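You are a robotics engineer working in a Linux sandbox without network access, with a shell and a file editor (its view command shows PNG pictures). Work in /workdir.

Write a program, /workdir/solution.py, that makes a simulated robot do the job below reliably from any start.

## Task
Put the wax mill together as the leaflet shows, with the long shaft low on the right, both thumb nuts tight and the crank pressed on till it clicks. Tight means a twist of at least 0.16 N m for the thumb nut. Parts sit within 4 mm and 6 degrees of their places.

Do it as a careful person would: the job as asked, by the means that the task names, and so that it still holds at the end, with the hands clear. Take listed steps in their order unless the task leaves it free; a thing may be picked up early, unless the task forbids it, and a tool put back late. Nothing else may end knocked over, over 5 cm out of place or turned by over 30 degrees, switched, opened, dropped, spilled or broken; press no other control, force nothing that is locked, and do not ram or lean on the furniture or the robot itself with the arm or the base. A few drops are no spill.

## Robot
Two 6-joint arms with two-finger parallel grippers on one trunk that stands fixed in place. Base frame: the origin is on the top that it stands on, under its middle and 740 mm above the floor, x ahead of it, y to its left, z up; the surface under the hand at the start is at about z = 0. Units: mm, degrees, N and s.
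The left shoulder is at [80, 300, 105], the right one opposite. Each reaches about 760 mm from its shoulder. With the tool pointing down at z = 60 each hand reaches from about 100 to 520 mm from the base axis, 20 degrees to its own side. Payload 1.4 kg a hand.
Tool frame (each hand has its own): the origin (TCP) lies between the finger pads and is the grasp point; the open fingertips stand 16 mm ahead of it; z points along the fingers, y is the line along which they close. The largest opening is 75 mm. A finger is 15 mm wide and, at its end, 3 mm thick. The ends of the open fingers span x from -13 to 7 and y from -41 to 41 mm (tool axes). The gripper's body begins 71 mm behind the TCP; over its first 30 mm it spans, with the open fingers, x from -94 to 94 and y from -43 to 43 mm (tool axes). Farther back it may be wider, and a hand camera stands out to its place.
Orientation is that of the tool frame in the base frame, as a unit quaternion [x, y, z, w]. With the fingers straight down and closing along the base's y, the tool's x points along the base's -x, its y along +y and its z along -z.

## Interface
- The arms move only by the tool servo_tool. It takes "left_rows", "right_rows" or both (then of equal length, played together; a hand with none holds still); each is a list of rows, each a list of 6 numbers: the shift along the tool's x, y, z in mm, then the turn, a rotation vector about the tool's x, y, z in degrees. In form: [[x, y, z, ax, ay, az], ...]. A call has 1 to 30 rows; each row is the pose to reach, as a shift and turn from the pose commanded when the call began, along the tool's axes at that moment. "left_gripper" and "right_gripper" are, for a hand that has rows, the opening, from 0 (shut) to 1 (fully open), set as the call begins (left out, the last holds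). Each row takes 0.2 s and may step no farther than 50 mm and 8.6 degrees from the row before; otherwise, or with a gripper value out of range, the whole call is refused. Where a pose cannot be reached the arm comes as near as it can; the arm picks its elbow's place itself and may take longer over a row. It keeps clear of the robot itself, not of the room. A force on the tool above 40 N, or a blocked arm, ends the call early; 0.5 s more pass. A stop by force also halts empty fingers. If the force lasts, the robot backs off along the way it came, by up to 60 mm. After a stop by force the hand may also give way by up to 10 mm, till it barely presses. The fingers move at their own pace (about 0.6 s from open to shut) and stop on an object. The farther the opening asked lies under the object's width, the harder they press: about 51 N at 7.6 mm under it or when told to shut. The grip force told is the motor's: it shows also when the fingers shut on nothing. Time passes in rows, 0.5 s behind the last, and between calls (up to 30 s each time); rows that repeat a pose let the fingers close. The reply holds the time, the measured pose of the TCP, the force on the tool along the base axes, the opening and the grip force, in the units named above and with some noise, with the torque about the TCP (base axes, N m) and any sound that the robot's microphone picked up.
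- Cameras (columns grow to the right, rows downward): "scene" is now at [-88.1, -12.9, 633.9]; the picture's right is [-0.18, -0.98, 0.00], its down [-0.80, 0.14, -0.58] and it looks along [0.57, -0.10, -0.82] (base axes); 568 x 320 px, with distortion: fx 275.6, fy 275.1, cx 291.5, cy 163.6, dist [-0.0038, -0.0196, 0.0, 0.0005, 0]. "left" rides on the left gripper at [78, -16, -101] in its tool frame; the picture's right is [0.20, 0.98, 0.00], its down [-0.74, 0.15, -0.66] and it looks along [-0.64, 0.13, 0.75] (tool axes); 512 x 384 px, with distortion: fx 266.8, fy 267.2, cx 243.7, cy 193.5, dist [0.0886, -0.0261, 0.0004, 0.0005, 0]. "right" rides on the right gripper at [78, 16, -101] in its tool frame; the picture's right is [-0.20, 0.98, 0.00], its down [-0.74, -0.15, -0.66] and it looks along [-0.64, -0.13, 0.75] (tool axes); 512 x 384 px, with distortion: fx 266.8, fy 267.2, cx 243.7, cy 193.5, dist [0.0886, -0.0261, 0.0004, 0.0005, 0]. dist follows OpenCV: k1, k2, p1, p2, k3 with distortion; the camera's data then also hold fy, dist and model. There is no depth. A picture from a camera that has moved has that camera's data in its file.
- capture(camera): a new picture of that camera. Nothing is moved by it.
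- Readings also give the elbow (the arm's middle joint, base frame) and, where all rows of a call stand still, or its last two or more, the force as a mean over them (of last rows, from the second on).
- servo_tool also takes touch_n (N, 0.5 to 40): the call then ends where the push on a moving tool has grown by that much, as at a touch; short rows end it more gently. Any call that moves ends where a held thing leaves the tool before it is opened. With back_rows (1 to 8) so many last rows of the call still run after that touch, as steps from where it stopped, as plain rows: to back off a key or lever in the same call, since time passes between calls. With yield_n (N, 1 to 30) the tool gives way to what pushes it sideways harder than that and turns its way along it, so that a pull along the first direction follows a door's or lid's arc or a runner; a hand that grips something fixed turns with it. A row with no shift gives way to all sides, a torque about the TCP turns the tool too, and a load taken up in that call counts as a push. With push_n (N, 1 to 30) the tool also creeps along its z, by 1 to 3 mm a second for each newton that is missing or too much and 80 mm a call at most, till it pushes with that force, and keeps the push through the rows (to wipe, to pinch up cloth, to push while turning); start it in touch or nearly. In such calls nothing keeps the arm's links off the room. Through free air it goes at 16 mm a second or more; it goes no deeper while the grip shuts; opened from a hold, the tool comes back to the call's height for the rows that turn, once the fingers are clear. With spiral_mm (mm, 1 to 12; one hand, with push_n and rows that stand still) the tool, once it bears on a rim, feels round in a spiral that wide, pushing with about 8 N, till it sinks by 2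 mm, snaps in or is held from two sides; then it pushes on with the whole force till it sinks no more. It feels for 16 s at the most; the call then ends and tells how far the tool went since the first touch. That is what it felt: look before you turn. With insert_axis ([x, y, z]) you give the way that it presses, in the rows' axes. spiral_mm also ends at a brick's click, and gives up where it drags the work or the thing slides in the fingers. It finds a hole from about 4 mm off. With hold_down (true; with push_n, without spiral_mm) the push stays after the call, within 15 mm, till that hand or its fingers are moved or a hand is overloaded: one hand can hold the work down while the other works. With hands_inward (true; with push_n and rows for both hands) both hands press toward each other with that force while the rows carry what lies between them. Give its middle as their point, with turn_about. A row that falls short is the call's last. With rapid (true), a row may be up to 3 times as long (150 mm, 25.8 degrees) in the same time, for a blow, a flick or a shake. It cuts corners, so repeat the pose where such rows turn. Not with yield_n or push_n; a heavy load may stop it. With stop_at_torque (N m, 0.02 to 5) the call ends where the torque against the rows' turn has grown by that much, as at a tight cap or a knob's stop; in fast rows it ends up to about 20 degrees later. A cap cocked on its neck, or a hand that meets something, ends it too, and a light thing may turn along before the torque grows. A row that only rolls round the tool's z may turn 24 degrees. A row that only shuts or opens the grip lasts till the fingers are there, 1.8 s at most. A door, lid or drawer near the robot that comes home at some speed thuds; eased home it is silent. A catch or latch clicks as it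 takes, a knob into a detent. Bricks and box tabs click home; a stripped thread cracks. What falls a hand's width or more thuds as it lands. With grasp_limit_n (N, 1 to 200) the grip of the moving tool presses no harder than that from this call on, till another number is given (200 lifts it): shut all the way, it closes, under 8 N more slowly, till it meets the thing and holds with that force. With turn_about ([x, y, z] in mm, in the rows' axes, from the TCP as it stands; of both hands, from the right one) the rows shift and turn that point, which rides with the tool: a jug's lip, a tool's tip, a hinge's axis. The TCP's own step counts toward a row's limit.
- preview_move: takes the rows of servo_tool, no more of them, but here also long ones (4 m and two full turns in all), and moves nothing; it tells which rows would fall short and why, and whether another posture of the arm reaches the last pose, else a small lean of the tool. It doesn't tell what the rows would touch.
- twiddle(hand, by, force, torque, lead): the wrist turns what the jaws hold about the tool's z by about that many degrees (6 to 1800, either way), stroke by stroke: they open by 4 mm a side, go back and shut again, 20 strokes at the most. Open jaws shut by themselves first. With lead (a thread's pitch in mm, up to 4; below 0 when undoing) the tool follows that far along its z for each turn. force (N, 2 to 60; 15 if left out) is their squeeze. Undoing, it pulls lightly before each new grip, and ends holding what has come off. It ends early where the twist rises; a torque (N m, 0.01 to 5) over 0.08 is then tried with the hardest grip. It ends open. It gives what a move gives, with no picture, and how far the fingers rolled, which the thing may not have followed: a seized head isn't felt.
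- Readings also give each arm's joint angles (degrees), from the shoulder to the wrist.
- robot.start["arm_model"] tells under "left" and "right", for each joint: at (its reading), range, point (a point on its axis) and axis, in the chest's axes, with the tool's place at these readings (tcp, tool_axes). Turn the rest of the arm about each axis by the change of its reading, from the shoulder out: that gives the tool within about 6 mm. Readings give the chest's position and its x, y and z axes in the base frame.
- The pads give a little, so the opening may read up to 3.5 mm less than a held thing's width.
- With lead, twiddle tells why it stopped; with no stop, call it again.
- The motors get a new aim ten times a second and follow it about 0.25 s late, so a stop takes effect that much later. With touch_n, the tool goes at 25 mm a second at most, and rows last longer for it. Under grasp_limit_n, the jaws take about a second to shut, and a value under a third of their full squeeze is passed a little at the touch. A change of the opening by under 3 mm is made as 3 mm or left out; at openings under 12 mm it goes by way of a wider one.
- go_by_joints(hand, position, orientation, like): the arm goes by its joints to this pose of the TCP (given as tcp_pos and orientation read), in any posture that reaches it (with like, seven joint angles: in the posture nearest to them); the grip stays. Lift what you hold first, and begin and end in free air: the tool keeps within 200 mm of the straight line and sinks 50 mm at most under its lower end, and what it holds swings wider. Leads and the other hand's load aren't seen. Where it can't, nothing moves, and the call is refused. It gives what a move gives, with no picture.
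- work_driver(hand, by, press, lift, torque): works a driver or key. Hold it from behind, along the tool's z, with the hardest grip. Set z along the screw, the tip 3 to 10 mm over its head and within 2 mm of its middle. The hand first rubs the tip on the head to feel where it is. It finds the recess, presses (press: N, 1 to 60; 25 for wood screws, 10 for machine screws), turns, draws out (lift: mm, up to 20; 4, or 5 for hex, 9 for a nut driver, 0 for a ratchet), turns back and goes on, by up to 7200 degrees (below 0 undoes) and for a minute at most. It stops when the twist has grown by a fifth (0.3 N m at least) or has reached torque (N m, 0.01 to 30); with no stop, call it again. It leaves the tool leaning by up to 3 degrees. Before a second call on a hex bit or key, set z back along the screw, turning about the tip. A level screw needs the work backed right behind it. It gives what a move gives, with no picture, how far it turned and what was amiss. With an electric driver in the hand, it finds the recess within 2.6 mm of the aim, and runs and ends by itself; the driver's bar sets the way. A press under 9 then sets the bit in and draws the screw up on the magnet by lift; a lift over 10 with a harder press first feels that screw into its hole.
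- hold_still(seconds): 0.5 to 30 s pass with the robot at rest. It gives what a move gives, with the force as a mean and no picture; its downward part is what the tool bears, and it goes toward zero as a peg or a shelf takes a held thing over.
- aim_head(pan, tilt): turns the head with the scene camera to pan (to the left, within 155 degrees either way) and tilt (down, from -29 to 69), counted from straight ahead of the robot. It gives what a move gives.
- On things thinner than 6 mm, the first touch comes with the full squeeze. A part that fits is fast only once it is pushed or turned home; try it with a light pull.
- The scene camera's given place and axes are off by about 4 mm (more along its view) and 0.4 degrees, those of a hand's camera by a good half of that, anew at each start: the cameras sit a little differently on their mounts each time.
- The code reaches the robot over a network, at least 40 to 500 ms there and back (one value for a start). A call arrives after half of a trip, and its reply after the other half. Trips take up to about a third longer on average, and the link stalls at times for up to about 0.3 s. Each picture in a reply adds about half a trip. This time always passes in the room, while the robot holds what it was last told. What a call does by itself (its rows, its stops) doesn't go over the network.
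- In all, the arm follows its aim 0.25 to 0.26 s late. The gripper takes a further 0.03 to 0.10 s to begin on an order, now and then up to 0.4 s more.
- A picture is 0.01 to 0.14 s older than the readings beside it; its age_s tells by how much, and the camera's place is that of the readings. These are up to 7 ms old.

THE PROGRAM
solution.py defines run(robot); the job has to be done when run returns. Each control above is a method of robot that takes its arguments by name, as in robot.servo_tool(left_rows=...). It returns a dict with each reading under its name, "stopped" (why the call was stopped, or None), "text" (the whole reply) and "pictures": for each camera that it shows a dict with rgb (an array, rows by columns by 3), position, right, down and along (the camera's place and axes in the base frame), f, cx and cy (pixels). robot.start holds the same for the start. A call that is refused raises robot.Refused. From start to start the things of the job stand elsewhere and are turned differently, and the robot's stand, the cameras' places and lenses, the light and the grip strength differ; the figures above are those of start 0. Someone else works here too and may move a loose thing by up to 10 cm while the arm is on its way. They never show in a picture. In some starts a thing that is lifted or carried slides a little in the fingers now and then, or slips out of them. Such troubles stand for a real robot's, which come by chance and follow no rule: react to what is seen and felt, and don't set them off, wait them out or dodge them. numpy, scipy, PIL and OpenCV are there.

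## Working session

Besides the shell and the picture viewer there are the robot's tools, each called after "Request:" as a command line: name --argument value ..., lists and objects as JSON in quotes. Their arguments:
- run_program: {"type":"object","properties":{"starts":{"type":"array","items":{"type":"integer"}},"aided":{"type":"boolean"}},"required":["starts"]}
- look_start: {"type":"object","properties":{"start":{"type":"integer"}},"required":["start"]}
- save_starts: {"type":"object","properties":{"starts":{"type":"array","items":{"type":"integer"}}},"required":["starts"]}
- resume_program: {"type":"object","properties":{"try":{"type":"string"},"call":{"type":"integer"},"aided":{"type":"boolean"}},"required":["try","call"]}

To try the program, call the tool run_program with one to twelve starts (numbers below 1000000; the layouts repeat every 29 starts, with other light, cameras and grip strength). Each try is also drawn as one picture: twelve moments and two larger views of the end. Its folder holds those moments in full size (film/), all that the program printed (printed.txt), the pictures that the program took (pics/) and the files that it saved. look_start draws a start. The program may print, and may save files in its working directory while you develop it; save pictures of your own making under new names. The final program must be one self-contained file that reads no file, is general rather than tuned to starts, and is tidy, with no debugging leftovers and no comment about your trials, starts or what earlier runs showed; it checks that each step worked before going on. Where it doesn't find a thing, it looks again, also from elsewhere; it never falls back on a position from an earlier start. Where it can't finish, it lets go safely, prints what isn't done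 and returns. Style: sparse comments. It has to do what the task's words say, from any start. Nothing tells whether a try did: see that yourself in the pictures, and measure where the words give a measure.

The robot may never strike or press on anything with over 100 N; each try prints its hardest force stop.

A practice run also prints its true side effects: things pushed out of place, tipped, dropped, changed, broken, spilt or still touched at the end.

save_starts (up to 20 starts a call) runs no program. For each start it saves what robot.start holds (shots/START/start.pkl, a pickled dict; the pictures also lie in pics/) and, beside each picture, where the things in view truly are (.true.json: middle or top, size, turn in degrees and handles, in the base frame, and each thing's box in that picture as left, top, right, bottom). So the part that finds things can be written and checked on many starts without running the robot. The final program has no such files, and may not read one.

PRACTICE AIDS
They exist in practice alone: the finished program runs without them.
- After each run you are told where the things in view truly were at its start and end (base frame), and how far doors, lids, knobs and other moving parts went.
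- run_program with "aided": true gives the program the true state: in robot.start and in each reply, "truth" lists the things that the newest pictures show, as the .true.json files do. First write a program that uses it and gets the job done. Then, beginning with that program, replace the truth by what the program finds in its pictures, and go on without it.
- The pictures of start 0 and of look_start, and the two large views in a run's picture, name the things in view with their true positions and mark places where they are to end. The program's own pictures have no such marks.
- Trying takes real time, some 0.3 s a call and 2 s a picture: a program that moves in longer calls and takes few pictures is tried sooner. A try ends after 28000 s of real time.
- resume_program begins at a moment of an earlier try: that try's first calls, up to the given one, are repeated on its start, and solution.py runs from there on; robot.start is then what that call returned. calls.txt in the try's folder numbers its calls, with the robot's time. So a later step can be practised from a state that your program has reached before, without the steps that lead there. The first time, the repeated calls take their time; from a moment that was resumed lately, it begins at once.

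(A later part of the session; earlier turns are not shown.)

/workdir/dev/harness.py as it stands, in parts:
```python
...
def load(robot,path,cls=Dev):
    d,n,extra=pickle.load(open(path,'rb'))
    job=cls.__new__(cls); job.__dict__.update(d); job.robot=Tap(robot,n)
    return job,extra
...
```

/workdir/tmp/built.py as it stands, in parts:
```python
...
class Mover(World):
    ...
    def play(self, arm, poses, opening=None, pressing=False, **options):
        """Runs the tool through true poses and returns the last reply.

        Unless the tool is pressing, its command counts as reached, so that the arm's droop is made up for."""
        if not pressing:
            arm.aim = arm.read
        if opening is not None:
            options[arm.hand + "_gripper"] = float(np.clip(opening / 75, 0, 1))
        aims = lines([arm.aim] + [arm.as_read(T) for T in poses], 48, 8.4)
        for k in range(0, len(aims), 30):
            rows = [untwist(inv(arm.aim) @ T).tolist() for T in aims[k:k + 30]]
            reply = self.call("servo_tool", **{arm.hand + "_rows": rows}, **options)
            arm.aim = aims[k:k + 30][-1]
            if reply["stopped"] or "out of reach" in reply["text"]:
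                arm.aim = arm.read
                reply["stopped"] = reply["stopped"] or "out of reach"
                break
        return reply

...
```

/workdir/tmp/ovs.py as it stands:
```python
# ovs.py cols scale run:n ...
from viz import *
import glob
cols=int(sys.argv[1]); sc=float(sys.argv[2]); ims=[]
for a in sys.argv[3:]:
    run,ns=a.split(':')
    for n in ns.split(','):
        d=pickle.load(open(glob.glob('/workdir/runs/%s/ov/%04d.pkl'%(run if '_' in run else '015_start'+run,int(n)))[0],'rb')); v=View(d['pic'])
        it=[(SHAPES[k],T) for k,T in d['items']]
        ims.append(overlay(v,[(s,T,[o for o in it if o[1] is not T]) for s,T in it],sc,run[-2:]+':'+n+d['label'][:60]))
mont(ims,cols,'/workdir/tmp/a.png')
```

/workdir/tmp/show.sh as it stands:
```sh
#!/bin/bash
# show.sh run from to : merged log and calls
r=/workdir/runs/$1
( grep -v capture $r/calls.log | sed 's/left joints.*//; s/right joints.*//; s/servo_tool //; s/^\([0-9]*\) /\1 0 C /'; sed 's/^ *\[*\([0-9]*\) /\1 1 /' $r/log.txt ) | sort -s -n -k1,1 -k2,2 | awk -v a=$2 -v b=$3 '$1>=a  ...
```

Request:
run_program --starts '[1,8,12,17,19,35,39,40,42,43,44,45]' --aided true

```text
start 1: the program ran to its end; ended at 1206 s after 638 calls; force stops 0; side effects: none; picture: runs/023_start1/film.png
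truly, at the start (base frame, mm): copper trough middle [534.0, 35.0, 23.0], turned -168.0 degrees; long shaft roller middle [268.0, 275.0, 30.0], turned 90.0 degrees; short shaft roller middle [358.0, 290.0, 30.0], turned -90.0 degrees; bearing block middle [174.0, -251.0, 15.0], turned -24.0 degrees; bearing block middle [365.0, -481.0, 15.0], turned -16.0 degrees; bridge plate middle [461.0, -222.0, 14.0], turned 113.0 degrees; feed board middle [188.0, -113.0, 6.0], turned -22.0 degrees; thumb nut middle [384.0, -364.0, 9.0], turned -39.0 degrees; mill crank middle [318.0, -258.0, 13.0], turned 17.0 degrees; leaflet middle [644.0, -262.0, 133.0], turned -91.0 degrees
truly, at the end (base frame, mm): copper trough middle [347.0, -1.0, 35.0], turned 90.0 degrees; long shaft roller middle [348.0, -14.0, 90.0], turned 180.0 degrees; short shaft roller middle [348.0, 0.0, 134.0], turned 0.0 degrees; bearing block middle [348.0, 71.0, 157.0], turned 90.0 degrees; bearing block middle [348.0, -71.0, 157.0], turned 90.0 degrees; bridge plate middle [349.0, 0.0, 186.0], turned 90.0 degrees; feed board middle [281.0, 0.0, 108.0], turned -90.0 degrees; thumb nut middle [372.0, 71.0, 189.0], turned 43.0 degrees; thumb nut middle [324.0, -71.0, 189.0], turned -50.0 degrees; mill crank middle [346.0, -131.0, 61.0], turned 180.0 degrees; leaflet middle [644.0, -262.0, 133.0], turned -91.0 degrees
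[41 125s] no watcher for trough
[302 515s] TROUBLE the nut has slid in the fingers ['bring', 'bring', 'align']
[408 762s] stroke h180.4 firm 0.33 angle 13 M -0.14 g36 True
[411 767s] stroke h180.4 firm 0.33 angle 13 M -0.19 g37 True
[506 988s] stroke h180.5 firm 0.33 angle 96 M -0.24 g36 True
[511 996s] stroke h180.1 firm 0.33 angle 5 M -0.29 g38 True
  ! 611 heard: snap
[637 1199s] hung 89 -> -2
[638 1206s] end 09:57 11:27 cpu 357

start 8: the program ran to its end; ended at 1278 s after 649 calls; force stops 0; side effects: none; picture: runs/023_start8/film.png
truly, at the start (base frame, mm): copper trough middle [644.0, 99.0, 23.0], turned -145.0 degrees; long shaft roller middle [268.0, 325.0, 30.0], turned 90.0 degrees; short shaft roller middle [358.0, 340.0, 30.0], turned -90.0 degrees; bearing block middle [195.0, 124.0, 15.0], turned 34.0 degrees; bearing block middle [135.0, 28.0, 15.0], turned 158.0 degrees; bridge plate middle [431.0, -399.0, 14.0], turned -137.0 degrees; feed board middle [466.0, -78.0, 6.0], turned -102.0 degrees; thumb nut middle [285.0, -335.0, 9.0], turned 60.0 degrees; thumb nut middle [156.0, -445.0, 9.0], turned 23.0 degrees; mill crank middle [377.0, -245.0, 13.0], turned -20.0 degrees; leaflet middle [662.0, -235.0, 133.0], turned -88.0 degrees
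truly, at the end (base frame, mm): long shaft roller middle [348.0, 35.0, 90.0], turned -180.0 degrees; short shaft roller middle [348.0, 49.0, 134.0], turned 0.0 degrees; bearing block middle [348.0, -21.0, 157.0], turned 90.0 degrees; bridge plate middle [348.0, 50.0, 186.0], turned -90.0 degrees; feed board middle [280.0, 50.0, 108.0], turned -90.0 degrees; thumb nut middle [372.0, 121.0, 189.0], turned 144.0 degrees; thumb nut middle [324.0, -21.0, 189.0], turned 36.0 degrees; mill crank middle [348.0, -82.0, 61.0], turned 1.0 degrees
[84 211s] TROUBLE the long has slid in the fingers ['bring', 'bring', 'align']
[419 830s] stroke h180.3 firm 0.33 angle 90 M -0.25 g41 True
[424 838s] stroke h180.0 firm 0.33 angle 13 M -0.23 g38 True
[519 1060s] stroke h180.6 firm 0.33 angle 98 M -0.25 g38 True
[524 1069s] stroke h180.3 firm 0.33 angle 10 M -0.24 g39 True
  ! 611 heard: snap
[648 1270s] hung 88 -> 0
[649 1278s] end 09:56 11:29 cpu 363

start 12: the program ran to its end; ended at 1615 s after 751 calls; force stops 0; side effects: none; picture: runs/023_start12/film.png
truly, at the start (base frame, mm): copper trough middle [486.0, 362.0, 23.0], turned 62.0 degrees; long shaft roller middle [218.0, 375.0, 30.0], turned 90.0 degrees; short shaft roller middle [308.0, 390.0, 30.0], turned -90.0 degrees; bearing block middle [185.0, -167.0, 15.0], turned -84.0 degrees; bearing block middle [286.0, -62.0, 15.0], turned 178.0 degrees; bridge plate middle [355.0, -341.0, 14.0], turned 8.0 degrees; feed board middle [471.0, 167.0, 6.0], turned -59.0 degrees; thumb nut middle [-17.0, -154.0, 9.0], turned -135.0 degrees; thumb nut middle [215.0, -330.0, 9.0], turned -28.0 degrees; mill crank middle [160.0, -84.0, 13.0], turned -5.0 degrees; leaflet middle [579.0, -185.0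, 133.0], turned -92.0 degrees
truly, at the end (base frame, mm): long shaft roller middle [298.0, 85.0, 90.0], turned -180.0 degrees; short shaft roller middle [298.0, 99.0, 134.0], turned 0.0 degrees; bearing block middle [298.0, 29.0, 157.0], turned 90.0 degrees; bridge plate middle [299.0, 100.0, 186.0], turned -90.0 degrees; feed board middle [231.0, 100.0, 108.0], turned -90.0 degrees; thumb nut middle [322.0, 171.0, 189.0], turned -37.0 degrees; thumb nut middle [274.0, 29.0, 189.0], turned 93.0 degrees; mill crank middle [297.0, -31.0, 61.0], turned 179.0 degrees; leaflet middle [579.0, -185.0, 133.0], turned -92.0 degrees
[43 146s] no watcher for trough
  ! 320 the right tool went since the first touch: [0.3, -4.2, -8.9] stopped in row 1 (right hand): it sank and bears 
[334 668s] TROUBLE the bridge has slid in the fingers ['set_in', 'insert', 'align']
[354 718s] TROUBLE the bridge has slid in the fingers ['bring', 'bring', 'align']
[491 1038s] stroke h180.2 firm 0.33 angle 86 M -0.28 g41 True
[496 1048s] stroke h179.9 firm 0.33 angle 13 M -0.17 g37 True
[595 1298s] stroke h180.4 firm 0.33 angle 92 M -0.22 g39 True
[600 1307s] stroke h180.1 firm 0.33 angle 2 M -0.21 g41 True
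  ! 648 stopped in row 10 (right hand): the held thing left the tool; the commanded pose is now the measured one
[648 1408s] TROUBLE the crank slipped out of the fingers ['travel', 'run_free', 'play', 'call']
  ! 715 heard: snap
[750 1610s] hung 82 -> -1
[751 1615s] end 09:56 12:12 cpu 456

start 17: the program ran to its end; ended at 1302 s after 650 calls; force stops 0; side effects: none; picture: runs/023_start17/film.png
truly, at the start (base frame, mm): copper trough middle [448.0, -26.0, 23.0], turned -164.0 degrees; long shaft roller middle [218.0, 175.0, 30.0], turned 90.0 degrees; short shaft roller middle [308.0, 190.0, 30.0], turned -90.0 degrees; bearing block middle [89.0, -117.0, 15.0], turned 91.0 degrees; bearing block middle [60.0, -566.0, 15.0], turned -36.0 degrees; bridge plate middle [419.0, -396.0, 14.0], turned -90.0 degrees; feed board middle [426.0, -207.0, 6.0], turned -89.0 degrees; thumb nut middle [47.0, -492.0, 9.0], turned -87.0 degrees; mill crank middle [272.0, -328.0, 13.0], turned -37.0 degrees; leaflet middle [603.0, -329.0, 133.0], turned -85.0 degrees
truly, at the end (base frame, mm): copper trough middle [297.0, -101.0, 35.0], turned 90.0 degrees; long shaft roller middle [298.0, -114.0, 90.0], turned 180.0 degrees; short shaft roller middle [298.0, -101.0, 134.0], turned 0.0 degrees; bridge plate middle [298.0, -101.0, 186.0], turned -90.0 degrees; feed board middle [231.0, -99.0, 108.0], turned -90.0 degrees; thumb nut middle [274.0, -171.0, 189.0], turned -34.0 degrees; mill crank middle [296.0, -231.0, 61.0], turned 180.0 degrees; leaflet middle [603.0, -329.0, 133.0], turned -85.0 degrees
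[51 158s] no watcher for trough
[366 756s] stroke h179.5 firm 0.33 angle 83 M -0.09 g41 True
[371 765s] stroke h179.5 firm 0.33 angle 16 M -0.18 g38 True
[477 1016s] stroke h180.0 firm 0.33 angle 12 M -0.19 g38 True
[480 1021s] stroke h180.0 firm 0.33 angle 11 M -0.22 g38 True
  ! 573 heard: snap
[649 1296s] hung 84 -> -4
[650 1302s] end 09:57 11:30 cpu 321

start 19: the program ran to its end; ended at 1315 s after 692 calls; force stops 2, the hardest at 41 N; side effects: none; picture: runs/023_start19/film.png
truly, at the start (base frame, mm): copper trough middle [517.0, 244.0, 23.0], turned -104.0 degrees; long shaft roller middle [268.0, 275.0, 30.0], turned 90.0 degrees; short shaft roller middle [358.0, 290.0, 30.0], turned -90.0 degrees; bearing block middle [281.0, -294.0, 15.0], turned -108.0 degrees; bearing block middle [225.0, -16.0, 15.0], turned -145.0 degrees; bridge plate middle [469.0, -276.0, 14.0], turned 94.0 degrees; feed board middle [566.0, 65.0, 6.0], turned -97.0 degrees; thumb nut middle [358.0, -324.0, 9.0], turned 62.0 degrees; thumb nut middle [385.0, -522.0, 9.0], turned -175.0 degrees; mill crank middle [273.0, -171.0, 13.0], turned -21.0 degrees; leaflet middle [662.0, -299.0, 133.0], turned -90.0 degrees
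truly, at the end (base frame, mm): long shaft roller middle [348.0, -15.0, 90.0], turned -180.0 degrees; short shaft roller middle [348.0, -1.0, 134.0], turned 0.0 degrees; bridge plate middle [347.0, -1.0, 186.0], turned 90.0 degrees; feed board middle [282.0, 0.0, 108.0], turned -90.0 degrees; thumb nut middle [372.0, 71.0, 189.0], turned 56.0 degrees; thumb nut middle [324.0, -71.0, 189.0], turned -119.0 degrees; mill crank middle [346.0, -131.0, 61.0], turned 180.0 degrees
  ! 147 stopped in row 2 (left hand): the force on the tool passed its limit at 40 N (the readings are from after the 
  ! 153 the left tool went since the first touch: [-3.4, 3.8, -0.9] stopped in row 1 (left hand): the force on the too
[414 767s] stroke h180.3 firm 0.33 angle 91 M -0.21 g40 True
[419 775s] stroke h180.0 firm 0.33 angle 1 M -0.03 g41 True
[522 1011s] stroke h180.0 firm 0.33 angle 15 M -0.22 g38 True
[525 1016s] stroke h180.1 firm 0.33 angle 15 M -0.24 g38 True
[528 1019s] TROUBLE no grasp was found for the board ['fetch', 'pick', 'plan', 'plan']
[528 1019s] TROUBLE no grasp was found for the board ['fetch', 'pick', 'plan', 'plan']
[528 1019s] TROUBLE no grasp was found for the board ['fetch', 'pick', 'plan', 'plan']
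[540 1047s] TROUBLE no grasp was found for the board ['fetch', 'pick', 'plan', 'plan']
[540 1047s] TROUBLE no grasp was found for the board ['fetch', 'pick', 'plan', 'plan']
[540 1047s] TROUBLE no grasp was found for the board ['fetch', 'pick', 'plan', 'plan']
[540 1047s] TROUBLE no grasp was found for the board ['fetch', 'pick', 'plan', 'plan']
  ! 556 stopped in row 28 (left hand): the held thing left the tool; the commanded pose is now the measured one
[556 1092s] TROUBLE the board slipped out of the fingers ['travel', 'run_free', 'play', 'call']
  ! 658 heard: snap
[691 1309s] hung 90 -> -3
[692 1315s] end 09:57 11:35 cpu 402

start 35: the program ran to its end; ended at 1670 s after 774 calls; force stops 1, the hardest at 43 N; side effects: none; picture: runs/023_start35/film.png
truly, at the start (base frame, mm): copper trough middle [527.0, 144.0, 23.0], turned 20.0 degrees; long shaft roller middle [218.0, 175.0, 30.0], turned 90.0 degrees; short shaft roller middle [308.0, 190.0, 30.0], turned -90.0 degrees; bearing block middle [329.0, -242.0, 15.0], turned -128.0 degrees; bearing block middle [410.0, -182.0, 15.0], turned -69.0 degrees; bridge plate middle [317.0, -560.0, 14.0], turned 76.0 degrees; feed board middle [162.0, -109.0, 6.0], turned -100.0 degrees; thumb nut middle [71.0, -491.0, 9.0], turned 96.0 degrees; mill crank middle [330.0, -372.0, 13.0], turned 1.0 degrees; leaflet middle [602.0, -392.0, 133.0], turned -90.0 degrees
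truly, at the end (base frame, mm): long shaft roller middle [298.0, -114.0, 90.0], turned 180.0 degrees; short shaft roller middle [298.0, -101.0, 134.0], turned 0.0 degrees; bearing block middle [298.0, -171.0, 157.0], turned 90.0 degrees; bridge plate middle [299.0, -99.0, 186.0], turned -90.0 degrees; feed board middle [231.0, -100.0, 108.0], turned -90.0 degrees; thumb nut middle [322.0, -29.0, 189.0], turned 119.0 degrees; thumb nut middle [274.0, -171.0, 189.0], turned -118.0 degrees; mill crank middle [296.0, -231.0, 61.0], turned 180.0 degrees; leaflet middle [602.0, -392.0, 133.0], turned -90.0 degrees
[49 162s] no watcher for trough
[124 308s] no watcher for short
  ! 263 stopped in row 5 (right hand): the force on the tool passed its limit at 43 N (the readings are from after the
[308 632s] TROUBLE the block could not be lined up ['set_in', 'insert', 'align']
  ! 363 heard: thud stopped in row 30 (right hand): the held thing left the tool; the commanded pose is now the measur
[363 743s] TROUBLE the bridge slipped out of the fingers ['travel', 'run_free', 'play', 'call']
[502 1069s] stroke h180.3 firm 0.33 angle 93 M -0.20 g40 True
[507 1078s] stroke h180.0 firm 0.33 angle 2 M -0.33 g42 True
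[609 1348s] stroke h180.5 firm 0.33 angle 95 M -0.25 g41 True
[614 1358s] stroke h180.2 firm 0.33 angle 4 M -0.35 g40 True
[627 1385s] no watcher for board
  ! 719 heard: snap
[773 1664s] hung 88 -> -4
[774 1670s] end 09:56 12:05 cpu 422

start 39: the program ran to its end; ended at 1472 s after 654 calls; force stops 0; side effects: none; picture: runs/023_start39/film.png
truly, at the start (base frame, mm): copper trough middle [463.0, 158.0, 23.0], turned 66.0 degrees; long shaft roller middle [268.0, 325.0, 30.0], turned 90.0 degrees; short shaft roller middle [358.0, 340.0, 30.0], turned -90.0 degrees; bearing block middle [466.0, -18.0, 15.0], turned -35.0 degrees; bearing block middle [420.0, -361.0, 15.0], turned 6.0 degrees; bridge plate middle [429.0, -216.0, 14.0], turned -92.0 degrees; feed board middle [148.0, 19.0, 6.0], turned -50.0 degrees; thumb nut middle [218.0, -314.0, 9.0], turned 130.0 degrees; thumb nut middle [272.0, -375.0, 9.0], turned 90.0 degrees; mill crank middle [258.0, -229.0, 13.0], turned 16.0 degrees; leaflet middle [578.0, -272.0, 133.0], turned -90.0 degrees
truly, at the end (base frame, mm): long shaft roller middle [348.0, 35.0, 90.0], turned -180.0 degrees; short shaft roller middle [348.0, 50.0, 134.0], turned 0.0 degrees; bearing block middle [348.0, -21.0, 157.0], turned 90.0 degrees; bridge plate middle [348.0, 50.0, 186.0], turned -90.0 degrees; feed board middle [280.0, 50.0, 108.0], turned -90.0 degrees; thumb nut middle [372.0, 121.0, 189.0], turned 156.0 degrees; thumb nut middle [324.0, -21.0, 189.0], turned 177.0 degrees; mill crank middle [347.0, -81.0, 61.0], turned 179.0 degrees; leaflet middle [578.0, -272.0, 133.0], turned -90.0 degrees
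[42 149s] no watcher for trough
  ! 211 stopped in row 2 (right hand): the held thing left the tool; the commanded pose is now the measured one
[211 482s] TROUBLE the block slipped out of the fingers ['straight', 'run_free', 'play', 'call']
[381 875s] stroke h180.3 firm 0.33 angle 90 M -0.23 g41 True
[386 884s] stroke h180.0 firm 0.33 angle 1 M -0.24 g41 True
  ! 399 stopped in row 1 (right hand): the held thing left the tool; the commanded pose is now the measured one
[399 908s] TROUBLE the nut slipped out of the fingers ['travel', 'run_free', 'play', 'call']
[499 1165s] stroke h180.5 firm 0.33 angle 84 M -0.18 g41 True
[504 1174s] stroke h180.2 firm 0.33 angle 2 M -0.28 g42 True
  ! 616 heard: snap
[653 1463s] hung 78 -> -1
[654 1471s] end 09:56 11:47 cpu 385

start 40: the program ran to its end; ended at 1334 s after 680 calls; force stops 0; side effects: none; picture: runs/023_start40/film.png
truly, at the start (base frame, mm): copper trough middle [468.0, 245.0, 23.0], turned -109.0 degrees; long shaft roller middle [218.0, 375.0, 30.0], turned 90.0 degrees; short shaft roller middle [308.0, 390.0, 30.0], turned -90.0 degrees; bearing block middle [271.0, -78.0, 15.0], turned -38.0 degrees; bearing block middle [283.0, -284.0, 15.0], turned 89.0 degrees; bridge plate middle [411.0, -283.0, 14.0], turned -104.0 degrees; feed board middle [434.0, 23.0, 6.0], turned -96.0 degrees; thumb nut middle [196.0, -107.0, 9.0], turned 78.0 degrees; thumb nut middle [135.0, -197.0, 9.0], turned 16.0 degrees; mill crank middle [288.0, -203.0, 13.0], turned 13.0 degrees; leaflet middle [595.0, -143.0, 133.0], turned -94.0 degrees
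truly, at the end (base frame, mm): copper trough middle [297.0, 100.0, 35.0], turned 90.0 degrees; long shaft roller middle [298.0, 85.0, 90.0], turned -180.0 degrees; short shaft roller middle [298.0, 99.0, 134.0], turned 0.0 degrees; bearing block middle [298.0, 29.0, 157.0], turned -90.0 degrees; bridge plate middle [298.0, 100.0, 186.0], turned -90.0 degrees; feed board middle [231.0, 99.0, 108.0], turned -90.0 degrees; thumb nut middle [322.0, 171.0, 189.0], turned 90.0 degrees; thumb nut middle [274.0, 29.0, 189.0], turned 75.0 degrees; mill crank middle [298.0, -31.0, 61.0], turned 178.0 degrees; leaflet middle [595.0, -143.0, 133.0], turned -94.0 degrees
[42 146s] no watcher for trough
  ! 218 stopped in row 1 (right hand): the held thing left the tool; the commanded pose is now the measured one
[218 453s] TROUBLE the block slipped out of the fingers ['travel', 'run_free', 'play', 'call']
[431 853s] stroke h180.1 firm 0.33 angle 96 M -0.27 g39 True
[436 861s] stroke h179.8 firm 0.33 angle 7 M -0.26 g42 True
[536 1090s] stroke h180.2 firm 0.33 angle 91 M -0.20 g38 True
[541 1098s] stroke h179.9 firm 0.33 angle 2 M -0.29 g42 True
[555 1129s] no watcher for board
  ! 583 the right tool went since the first touch: [-2.2, -1.9, -10.0] stopped in row 1 (right hand): it sank and bear
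  ! 642 heard: snap
[679 1326s] hung 67 -> -0
[680 1334s] end 09:56 11:33 cpu 399

start 42: the program ran to its end; ended at 1134 s after 606 calls; force stops 0; side effects: none; picture: runs/023_start42/film.png
truly, at the start (base frame, mm): copper trough middle [497.0, 206.0, 23.0], turned 162.0 degrees; long shaft roller middle [268.0, 225.0, 30.0], turned 90.0 degrees; short shaft roller middle [358.0, 240.0, 30.0], turned -90.0 degrees; bearing block middle [148.0, -49.0, 15.0], turned 159.0 degrees; bearing block middle [145.0, -138.0, 15.0], turned 35.0 degrees; bridge plate middle [474.0, -270.0, 14.0], turned 74.0 degrees; feed board middle [587.0, -43.0, 6.0], turned -30.0 degrees; thumb nut middle [147.0, -492.0, 9.0], turned 149.0 degrees; mill crank middle [197.0, -222.0, 13.0], turned -6.0 degrees; leaflet middle [667.0, -353.0, 133.0], turned -91.0 degrees
truly, at the end (base frame, mm): copper trough middle [348.0, -51.0, 35.0], turned 90.0 degrees; long shaft roller middle [348.0, -64.0, 90.0], turned -180.0 degrees; short shaft roller middle [348.0, -49.0, 134.0], turned 0.0 degrees; bearing block middle [348.0, -121.0, 157.0], turned -90.0 degrees; bridge plate middle [348.0, -50.0, 186.0], turned 90.0 degrees; feed board middle [280.0, -51.0, 108.0], turned -90.0 degrees; thumb nut middle [324.0, -121.0, 189.0], turned 81.0 degrees; thumb nut middle [372.0, 21.0, 189.0], turned -68.0 degrees; mill crank middle [348.0, -180.0, 61.0], turned 1.0 degrees; leaflet middle [667.0, -353.0, 133.0], turned -91.0 degrees
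[352 660s] stroke h179.7 firm 0.33 angle 24 M -0.14 g40 True
[355 665s] stroke h179.8 firm 0.33 angle 2 M -0.27 g42 True
[452 891s] stroke h180.2 firm 0.33 angle 16 M -0.19 g40 True
[455 896s] stroke h180.2 firm 0.33 angle 15 M -0.22 g37 True
  ! 570 heard: snap
[605 1128s] hung 97 -> 0
[606 1134s] end 09:56 11:20 cpu 314

start 43: the program ran to its end; ended at 1510 s after 702 calls; force stops 0; side effects: none; picture: runs/023_start43/film.png
truly, at the start (base frame, mm): copper trough middle [598.0, 338.0, 23.0], turned 32.0 degrees; long shaft roller middle [268.0, 375.0, 30.0], turned 90.0 degrees; short shaft roller middle [358.0, 390.0, 30.0], turned -90.0 degrees; bearing block middle [116.0, 24.0, 15.0], turned 68.0 degrees; bearing block middle [318.0, -101.0, 15.0], turned -148.0 degrees; bridge plate middle [443.0, -239.0, 14.0], turned 100.0 degrees; feed board middle [185.0, 122.0, 6.0], turned -97.0 degrees; thumb nut middle [158.0, -268.0, 9.0], turned 104.0 degrees; thumb nut middle [330.0, -325.0, 9.0], turned 142.0 degrees; mill crank middle [202.0, -161.0, 13.0], turned 10.0 degrees; leaflet middle [625.0, -141.0, 133.0], turned -90.0 degrees
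truly, at the end (base frame, mm): copper trough middle [348.0, 99.0, 35.0], turned -90.0 degrees; long shaft roller middle [348.0, 85.0, 90.0], turned -180.0 degrees; short shaft roller middle [348.0, 99.0, 134.0], turned 0.0 degrees; bearing block middle [348.0, 29.0, 157.0], turned -90.0 degrees; bridge plate middle [349.0, 100.0, 186.0], turned -90.0 degrees; feed board middle [281.0, 100.0, 108.0], turned -90.0 degrees; thumb nut middle [372.0, 171.0, 189.0], turned 69.0 degrees; thumb nut middle [324.0, 29.0, 189.0], turned 135.0 degrees; mill crank middle [349.0, -32.0, 61.0], turned 0.0 degrees; leaflet middle [625.0, -141.0, 133.0], turned -90.0 degrees
[394 822s] stroke h180.4 firm 0.33 angle 83 M -0.17 g50 True
[399 830s] stroke h180.1 firm 0.33 angle 7 M -0.21 g50 True
[501 1081s] stroke h180.5 firm 0.33 angle 84 M -0.26 g50 True
[506 1090s] stroke h180.3 firm 0.33 angle 12 M -0.31 g50 True
[516 1109s] TROUBLE the board is not where it was ['fetch', 'pick', 'stays', 'confirm']
[531 1164s] TROUBLE the board did not stay put ['fetch', 'pick']
[536 1181s] TROUBLE the board is not where it was ['fetch', 'pick', 'stays', 'confirm']
[559 1235s] TROUBLE the board is no longer held as it was ['bring', 'align', 'inspect', 'inspect']
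  ! 664 heard: snap
[701 1501s] hung 72 -> 1
[702 1510s] end 09:57 11:52 cpu 436

start 44: the program ran to its end; ended at 1307 s after 673 calls; force stops 0; side effects: none; picture: runs/023_start44/film.png
truly, at the start (base frame, mm): copper trough middle [524.0, 184.0, 23.0], turned 179.0 degrees; long shaft roller middle [268.0, 325.0, 30.0], turned 90.0 degrees; short shaft roller middle [358.0, 340.0, 30.0], turned -90.0 degrees; bearing block middle [205.0, -113.0, 15.0], turned -86.0 degrees; bearing block middle [471.0, -126.0, 15.0], turned -4.0 degrees; bridge plate middle [428.0, -250.0, 14.0], turned -90.0 degrees; feed board middle [199.0, 89.0, 6.0], turned -115.0 degrees; thumb nut middle [340.0, -355.0, 9.0], turned -171.0 degrees; mill crank middle [328.0, -141.0, 13.0], turned 4.0 degrees; leaflet middle [647.0, -246.0, 133.0], turned -89.0 degrees
truly, at the end (base frame, mm): long shaft roller middle [348.0, 36.0, 90.0], turned -180.0 degrees; short shaft roller middle [348.0, 50.0, 134.0], turned 0.0 degrees; bearing block middle [348.0, -21.0, 157.0], turned -90.0 degrees; bridge plate middle [349.0, 49.0, 186.0], turned -90.0 degrees; feed board middle [282.0, 49.0, 108.0], turned -90.0 degrees; thumb nut middle [324.0, -21.0, 189.0], turned 140.0 degrees; thumb nut middle [372.0, 121.0, 189.0], turned -155.0 degrees; mill crank middle [346.0, -81.0, 61.0], turned 180.0 degrees
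[365 723s] stroke h180.4 firm 0.33 angle 99 M -0.08 g37 True
[370 732s] stroke h180.1 firm 0.33 angle 10 M -0.22 g37 True
[402 788s] TROUBLE the nut has slid in the fingers ['start_nut', 'align']
[505 1034s] stroke h180.4 firm 0.33 angle 87 M -0.25 g40 True
[510 1042s] stroke h180.1 firm 0.33 angle 2 M -0.25 g42 True
  ! 523 stopped in row 1 (left hand): the held thing left the tool; the commanded pose is now the measured one
[523 1068s] TROUBLE the board slipped out of the fingers ['travel', 'run_free', 'play', 'call']
  ! 629 heard: snap
[672 1302s] hung 87 -> -3
[673 1307s] end 09:56 11:42 cpu 368

start 45: the program ran to its end; ended at 1390 s after 671 calls; force stops 0; side effects: none; picture: runs/023_start45/film.png
truly, at the start (base frame, mm): copper trough middle [420.0, 74.0, 23.0], turned -78.0 degrees; long shaft roller middle [218.0, 175.0, 30.0], turned 90.0 degrees; short shaft roller middle [308.0, 190.0, 30.0], turned -90.0 degrees; bearing block middle [225.0, -261.0, 15.0], turned 166.0 degrees; bearing block middle [306.0, -316.0, 15.0], turned -80.0 degrees; bridge plate middle [407.0, -396.0, 14.0], turned -113.0 degrees; feed board middle [432.0, -159.0, 6.0], turned -88.0 degrees; thumb nut middle [-7.0, -446.0, 9.0], turned 126.0 degrees; thumb nut middle [152.0, -508.0, 9.0], turned 19.0 degrees; mill crank middle [195.0, -363.0, 13.0], turned 8.0 degrees; leaflet middle [617.0, -409.0, 133.0], turned -89.0 degrees
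truly, at the end (base frame, mm): long shaft roller middle [298.0, -114.0, 90.0], turned -180.0 degrees; short shaft roller middle [298.0, -100.0, 134.0], turned 0.0 degrees; bridge plate middle [299.0, -101.0, 186.0], turned -90.0 degrees; feed board middle [232.0, -99.0, 108.0], turned -90.0 degrees; thumb nut middle [274.0, -171.0, 189.0], turned -42.0 degrees; thumb nut middle [322.0, -29.0, 189.0], turned 149.0 degrees; mill crank middle [297.0, -231.0, 61.0], turned 180.0 degrees; leaflet middle [617.0, -409.0, 133.0], turned -89.0 degrees
[44 122s] missing ['nut']
[53 154s] no watcher for trough
[125 281s] no watcher for short
[361 737s] stroke h179.5 firm 0.33 angle 21 M -0.24 g38 True
[364 741s] stroke h179.5 firm 0.33 angle 3 M -0.33 g42 True
[387 793s] TROUBLE the nut is not where it was ['fetch', 'pick', 'stays', 'confirm']
[511 1090s] stroke h180.2 firm 0.33 angle 4 M -0.35 g40 True
[514 1094s] stroke h180.2 firm 0.33 angle 17 M 0.00 g37 True
  ! 559 stopped in row 3 (right hand): the held thing left the tool; the commanded pose is now the measured one
[559 1182s] TROUBLE the crank slipped out of the fingers ['straight', 'run_free', 'play', 'call']
  ! 624 heard: snap
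[670 1381s] hung 82 -> -2
[671 1390s] end 09:56 11:37 cpu 351
```

```bash
cat /workdir/tmp/load.txt | tr '\n' ';'
```

```text
09:54 1.41 1;09:59 5.06 49;10:04 3.13 49;10:09 1.68 49;10:14 1.18 49;10:19 1.18 49;10:24 2.05 49;10:29 2.91 49;10:34 0.96 49;10:39 0.99 49;10:44 0.40 49;10:49 0.51 49;10:54 0.36 49;10:59 0.56 49;11:04 0.48 49;11:09 0.42 49;11:14 1.84 49;11:19 1.57 49;11:24 1.19 45;11:29 0.99 39;11:34 0.93 30;11:39 0.56 22;11:44 0.42 18;11:49 0.26 14;11:54 0.31 10;11:59 0.08 9;12:04 0.07 9;12:09 0.08 5;12:14 0.05 2;
```

```bash
cd /workdir; pkill -f "sleep 300"; pkill -f loadavg; for n in 1 19 45 44; do echo == $n; grep "stroke h\|check nut" runs/023_start$n/log.txt | grep -B5 "stroke.*True" | sed 's/check nut.*TRUE/   /; s/tilt.*//' | cut -c1-90; done
```

```text
== 1
[395 730s]     [ 24.  71. 190.] yaw -32.0 
[397 736s] stroke h181.4 firm 0.00 angle 100 M 0.06 g15 False
[400 745s] stroke h181.1 firm 0.00 angle 99 M 0.08 g15 False
[403 754s] stroke h180.7 firm 0.33 angle 99 M 0.17 g37 False
[406 758s]     [ 24.  71. 189.] yaw 42.0 
[408 762s] stroke h180.4 firm 0.33 angle 13 M -0.14 g36 True
[411 767s] stroke h180.4 firm 0.33 angle 13 M -0.19 g37 True
--
[492 950s] stroke h181.9 firm 0.00 angle 100 M 0.07 g14 False
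[495 959s] stroke h181.5 firm 0.00 angle 99 M 0.09 g15 False
[498 963s]     [-24. -71. 190.] yaw -130.0 
[500 970s] stroke h181.2 firm 0.00 angle 100 M 0.09 g14 False
[503 979s] stroke h180.8 firm 0.33 angle 99 M 0.08 g40 False
[506 988s] stroke h180.5 firm 0.33 angle 96 M -0.24 g36 True
[509 993s]     [-24. -71. 189.] yaw -50.0 
[511 996s] stroke h180.1 firm 0.33 angle 5 M -0.29 g38 True
== 19
[400 730s] stroke h181.7 firm 0.00 angle 99 M 0.12 g12 False
[403 739s] stroke h181.3 firm 0.00 angle 99 M 0.10 g13 False
[406 743s]     [ 24.  71. 190.] yaw -17.0 
[408 750s] stroke h181.0 firm 0.33 angle 99 M 0.11 g41 False
[411 758s] stroke h180.7 firm 0.33 angle 100 M 0.15 g42 False
[414 767s] stroke h180.3 firm 0.33 angle 91 M -0.21 g40 True
[417 772s]     [ 24.  71. 189.] yaw 56.0 
[419 775s] stroke h180.0 firm 0.33 angle 1 M -0.03 g41 True
--
[509 978s]     [-24. -71. 190.] yaw 170.0 
[511 984s] stroke h181.1 firm 0.00 angle 100 M 0.07 g11 False
[514 993s] stroke h180.7 firm 0.33 angle 99 M 0.06 g40 False
[517 1003s] stroke h180.4 firm 0.33 angle 100 M 0.10 g39 False
[520 1007s]     [-24. -71. 189.] yaw -119.0 
[522 1011s] stroke h180.0 firm 0.33 angle 15 M -0.22 g38 True
[525 1016s] stroke h180.1 firm 0.33 angle 15 M -0.24 g38 True
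== 45
[348 702s]     [ 24.  71. 190.] yaw 81.0 
[350 709s] stroke h180.2 firm 0.33 angle 99 M 0.13 g41 False
[353 718s] stroke h179.9 firm 0.33 angle 99 M 0.15 g40 False
[356 728s] stroke h179.6 firm 0.33 angle 99 M 0.12 g40 False
[359 732s]     [ 24.  71. 189.] yaw 152.0 
[361 737s] stroke h179.5 firm 0.33 angle 21 M -0.24 g38 True
[364 741s] stroke h179.5 firm 0.33 angle 3 M -0.33 g42 True
--
[498 1056s]     [-24. -71. 190.] yaw -110.0 
[500 1063s] stroke h181.3 firm 0.00 angle 100 M 0.10 g13 False
[503 1072s] stroke h180.9 firm 0.33 angle 100 M 0.04 g40 False
[506 1081s] stroke h180.5 firm 0.33 angle 99 M 0.22 g40 False
[509 1085s]     [-24. -71. 189.] yaw -43.0 
[511 1090s] stroke h180.2 firm 0.33 angle 4 M -0.35 g40 True
[514 1094s] stroke h180.2 firm 0.33 angle 17 M 0.00 g37 True
== 44
[351 684s] stroke h181.8 firm 0.00 angle 100 M 0.13 g17 False
[354 694s] stroke h181.4 firm 0.00 angle 100 M 0.05 g16 False
[357 698s]     [ 24.  71. 190.] yaw 136.0 
[359 705s] stroke h181.1 firm 0.00 angle 100 M 0.10 g15 False
[362 713s] stroke h180.8 firm 0.33 angle 100 M 0.08 g40 False
[365 723s] stroke h180.4 firm 0.33 angle 99 M -0.08 g37 True
[368 728s]     [ 24.  71. 189.] yaw -155.0 
[370 732s] stroke h180.1 firm 0.33 angle 10 M -0.22 g37 True
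--
[491 996s] stroke h181.8 firm 0.00 angle 100 M 0.08 g14 False
[494 1005s] stroke h181.4 firm 0.00 angle 99 M 0.08 g16 False
[497 1009s]     [-24. -71. 190.] yaw 63.0 
[499 1016s] stroke h181.1 firm 0.00 angle 100 M 0.01 g16 False
[502 1025s] stroke h180.7 firm 0.33 angle 99 M 0.06 g40 False
[505 1034s] stroke h180.4 firm 0.33 angle 87 M -0.25 g40 True
[508 1038s]     [-24. -71. 189.] yaw 139.0 
[510 1042s] stroke h180.1 firm 0.33 angle 2 M -0.25 g42 True
```

```bash
cd /workdir; for a in "1 500 515" "45 506 518"; do set -- $a; grep -v capture runs/023_start$1/calls.log | awk -v a=$2 -v b=$3 '$1>=a && $1<=b' | sed 's/servo_tool //; s/left joints.*//; s/right joints.*//' | cut -c1-330; done; grep -h "truth\|yaw" runs/023_start1/pics/509_*.true.json 2>/dev/null | head -5; ./py - <<'E'
import pickle
d=pickle.load(open('/workdir/runs/023_start1/ov/0509.pkl','rb')); print([x for x in (d['truth']['things'] if isinstance(d['truth'],dict) else d['truth']) if 'nut' in x['name']])
E
```

```text
500 969.9 right_rows=13 | [315.0, -58.6, 213.3] F[-0.9, -4.0, -0.2] M[-0.07, 0.0, 0.07] o28.9 g14 
501 974.0 right_rows=17 right_gripper=0.59 | [323.7, -66.1, 210.5] F[-3.6, -0.5, -2.6] M[0.0, -0.03, -0.07] o43.9 g0 
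502 975.6 right_rows=1 grasp_limit_n=45 right_gripper=0.0 | [324.7, -65.7, 210.1] F[2.0, 0.9, 1.5] M[0.03, 0.0, 0.07] o28.5 g40 
503 978.8 right_rows=13 stop_at_torque=0.33 | [315.8, -59.3, 212.7] F[-1.2, -3.9, -1.9] M[-0.28, -0.11, 0.06] o28.5 g40 
504 982.8 right_rows=17 right_gripper=0.59 | [322.7, -65.4, 209.8] F[-2.8, -0.4, -2.3] M[-0.01, -0.04, -0.03] o44.5 g0 
505 984.2 right_rows=1 grasp_limit_n=45 right_gripper=0.0 | [325.0, -65.3, 209.5] F[-2.3, 1.4, -0.7] M[-0.11, 0.04, -0.08] o28.9 g40 
506 988.5 right_rows=13 stop_at_torque=0.33 | [317.1, -60.0, 212.6] F[1.2, 3.3, 2.6] M[-0.23, 0.08, -0.23] o28.3 g36 stopped in row 13 (right hand): the torque grew by the amount asked; the commanded pose is now the measured one
507 992.7 right_rows=17 right_gripper=0.59 | [323.8, -65.6, 209.9] F[-2.9, -0.3, -2.4] M[-0.03, -0.05, -0.06] o44.2 g0 
510 995.4 right_rows=1 grasp_limit_n=45 right_gripper=0.0 | [325.4, -66.3, 209.5] F[-2.6, -0.7, -0.1] M[-0.02, -0.06, -0.03] o28.5 g40 
511 996.5 right_rows=13 stop_at_torque=0.33 | [324.3, -66.3, 211.0] F[-4.4, -1.7, -3.2] M[0.06, -0.23, -0.27] o28.3 g38 stopped in row 3 (right hand): the torque grew by the amount asked; the commanded pose is now the measured one
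512 997.3 right_rows=1 | [324.4, -66.4, 211.0] F[-1.4, -0.4, -3.0] M[0.06, -0.14, -0.14] o28.3 g39 
513 998.2 right_rows=1 right_gripper=0.51 | [324.2, -66.2, 211.0] F[-1.8, -0.3, -0.9] M[0.02, 0.02, -0.07] o38.2 g0 
514 999.8 right_rows=4 | [320.1, -100.0, 247.0] F[-1.1, -0.1, -0.7] M[-0.01, 0.0, -0.02] o38.2 g0 
515 1005.4 left_rows=14 | [281.9, 359.0, 320.7] F[-1.0, -0.4, -3.5] M[0.0, -0.07, 0.0] o75.0 g0 
506 1081.0 right_rows=13 stop_at_torque=0.33 | [272.7, -167.3, 204.0] F[-0.9, -3.9, 0.4] M[0.13, 0.01, 0.2] o28.9 g40 
507 1085.1 right_rows=17 right_gripper=0.59 | [272.4, -175.9, 204.6] F[-1.6, 0.5, -2.5] M[-0.01, -0.01, -0.03] o43.7 g0 
510 1088.4 right_rows=1 grasp_limit_n=45 right_gripper=0.0 | [271.6, -175.7, 204.5] F[-0.9, 0.2, -0.5] M[0.06, -0.16, -0.01] o28.9 g41 
511 1089.5 right_rows=13 stop_at_torque=0.33 | [271.6, -174.5, 204.4] F[-3.9, 1.8, 0.3] M[-0.04, -0.32, -0.34] o28.9 g40 stopped in row 3 (right hand): the torque grew by the amount asked; the commanded pose is now the measured one
512 1091.5 right_rows=5 right_gripper=0.59 | [272.7, -177.8, 204.1] F[-2.6, 0.7, -1.6] M[-0.08, 0.0, -0.07] o43.7 g0 
513 1092.8 right_rows=1 grasp_limit_n=45 right_gripper=0.0 | [271.2, -177.8, 203.3] F[-2.6, -0.2, -1.1] M[-0.01, -0.23, -0.05] o28.9 g41 
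514 1094.5 right_rows=13 stop_at_torque=0.33 | [271.4, -173.0, 204.6] F[2.5, -0.2, 1.0] M[-0.11, 0.07, 0.0] o28.1 g37 stopped in row 3 (right hand): the torque grew by the amount asked; the commanded pose is now the measured one
515 1095.4 right_rows=1 | [271.6, -173.4, 204.5] F[1.0, 1.7, 0.2] M[-0.04, 0.15, -0.06] o28.1 g36 
516 1096.6 right_rows=1 right_gripper=0.51 | [271.7, -173.7, 204.3] F[1.1, 0.5, 0.7] M[-0.02, 0.03, -0.06] o38.4 g0 
517 1098.1 right_rows=4 | [259.1, -200.0, 244.6] F[-2.1, 1.7, -4.0] M[0.01, -0.03, -0.01] o38.4 g0 
518 1102.4 left_rows=17 | [282.3, 356.4, 321.9] F[-0.9, -1.0, -2.8] M[-0.03, -0.1, 0.0] o74.9 g0 
[{'name': 'thumb nut', 'centre': [372.0, 71.0, 189.0], 'size': [30.0, 30.0, 17.0], 'yaw': 43.0, 'tilt': 0, 'foot_top_z': [181.0, 198.0]}, {'name': 'thumb nut', 'centre': [324.0, -71.0, 189.0], 'size': [30.0, 30.0, 17.0], 'yaw': -50.0, 'tilt': 0, 'foot_top_z': [181.0, 198.0]}]
```

```bash
cd /workdir; bash tmp/show.sh 023_start43 514 566 "frame sh\|bridge sh\| C " | cut -c1-170; ls runs/023_start43/ov | awk -F. '$1>=514 && $1<=560 {printf "%d ", $1}'
```

```text
514  track board [False] r:37/40/44 moved [0. 0. 0. 0. 0. 0.]
514  track board [True] r:37/40/44/37/35/44 moved [ 0. 0. -0. 0. 0. 0.]
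516  track board [False] r:26/26 moved [ 0. 0. -0. 0. 0. 0.]
516  track board [False] r:26/26/26/26 moved [ 0. 0. -0. 0. 0. 0.]
516  1109s] TROUBLE the board is not where it was ['fetch', 'pick', 'stays', 'confirm']
520  track board [True] s:87 moved [-0. -0.2 -0. -0. -0. -0. ]
520  1118s] add board [185. 119.1] 173 up [-0. -0. 1.] True
520  1118s] plan board right w 48 pad [ 0. 0. 11.] z [0.0, 0.34, -0.94] final c6.3
522  track board [True] r:49/49/54 moved [ 0.8 48.3 0. 0. 0. 179.3]
522  1126s] plan board left w 48 pad [ 0. 0. 11.] z [0.0, 0.34, -0.94] final c6.3
525  track board [True] l:46/49/82 moved [ 1.3 49.7 -0. -0. -0. -180. ]
525  1138s] plan board right w 48 pad [ 0. 0. 11.] z [0.0, 0.34, -0.94] final c6.3
528  track board [True] r:51/51/55 moved [ 1.4 49.4 0. -0. -0. -179.9]
528  1152s] plan board left w 48 pad [ 0. 0. 11.] z [0.0, 0.34, -0.94] final c6.3
531  track board [True] l:46/46/81 moved [ 1.4 49.3 -0. 0. 0. 179.9]
531  1164s] TROUBLE the board did not stay put ['fetch', 'pick']
531  1164s] plan board right w 48 pad [ 0. 0. 11.] z [0.0, 0.34, -0.94] final c6.3
534  track board [True] r:50/50/54 moved [ 1.3 49.8 0. -0. -0. -180. ]
534  1177s] plan board right w 48 pad [ 0. -40. 11.] z [0.0, 0.34, -0.94] final c7.3
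536  track board [False] r:22/24/13 moved [0. 0. 0. 0. 0. 0.]
536  track board [False] r:22/24/13/22/24/13 moved [0. 0. 0. 0. 0. 0.]
536  1181s] TROUBLE the board is not where it was ['fetch', 'pick', 'stays', 'confirm']
539  track board [True] s:87 moved [-0. -0.2 -0. 0. -0. 0. ]
539  1190s] add board [184.9 119. ] 173 up [0. 0. 1.] True
539  track crank [True] s:72 moved [ 0.2 0.7 -0. 0. 0. -0.5]
539  1190s] add crank [ 164.8 -133.6] 11 up [0. 0. 1.] True
539  1190s] plan board right w 48 pad [ 0. 0. 11.] z [0.0, 0.34, -0.94] final c6.3
541  track board [True] r:54/54/57 moved [ 0.8 45.2 0. 0. 0. 179.5]
541  1202s] plan board right w 48 pad [ 0. 40. 11.] z [0.0, 0.42, -0.91] final c6.3
543  track board [True] r:58/58/62 moved [ 0.4 0.1 0. 0. -0. -0.1]
545  track board [True] r:50/51 moved [-0.3 -0.2 0. -0.1 -0. 0.3]
549  track board [True] r:64/64/64 moved [ 0.3 -0.1 0.1 -0.9 0.1 0.5]
549  1216s] held board at [-168. -27.2 27.3] miss [-1.6 0.3 -6.4] TRUE [-160. 22. 33.] yaw -96.0 tilt 1 err [ -8.4 -45.7 0.4]
549  1216s] plan board right w 48 pad [ 0. 40.8 12.7] z [0.01, 0.44, -0.9] final c6.3
549  1216s] route board low len 220 high 127 max 132 minx 165 t 0.2
551  1227s] watch True left [-135.1 312. 140.5] [0.26, -0.95, -0.18]
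553  track board [True, True] r:52/54/53 l:28/22/22 moved [ 0. -0.1 0. 0.3 -0. 0. ]
553  1227s] held board at [-103.5 1.1 137. ] miss [ 1. -18.3 0.2] TRUE [-105. 49. 144.] yaw -89.0 tilt 18 err [ 0. -46.1 -1.2]
556  track board [True, True] r:52/52/53 l:28/27/27 moved [ 0. -0. 0.1 0.1 -0.1 0. ]
556  1231s] held board at [-98.3 1.3 136.7] miss [ 0.4 -18.8 -0.1] TRUE [-98. 50. 143.] yaw -89.0 tilt 19 err [ -1.8 -46.9 -0.5]
559  track board [True, False] r:46/48/47 l:17/17/17 moved [-0. -0.1 0.1 0.3 -0.1 0. ]
559  1235s] TROUBLE the board is no longer held as it was ['bring', 'align', 'inspect', 'inspect']
560  1240s] plan board right w 48 pad [ 0.1 41.2 11.9] z [0.0, 0.43, -0.9] hop [165. 35.]
561  1247s] route board low len 266 high 118 max 141 minx 150 t 0.3
563  track board [True] r:48/47/48 moved [-0.1 0. -0. -0.2 0.1 -0.1]
563  1251s] held board at [-178.5 -63.1 29.2] miss [-0.5 -0.4 30.7] TRUE [-201. -22. 35.] yaw -59.0 tilt 0 err [ 21.3 -37.4 0.3]
514 516 520 522 525 528 531 534 536 539 541 543 545 549 552 553 555 556 558 559 
```

```bash
cd /workdir; ./py tmp/ovs.py 3 0.8 023_start43:514,516,522,525,543,553
```

```text
(no output)
```

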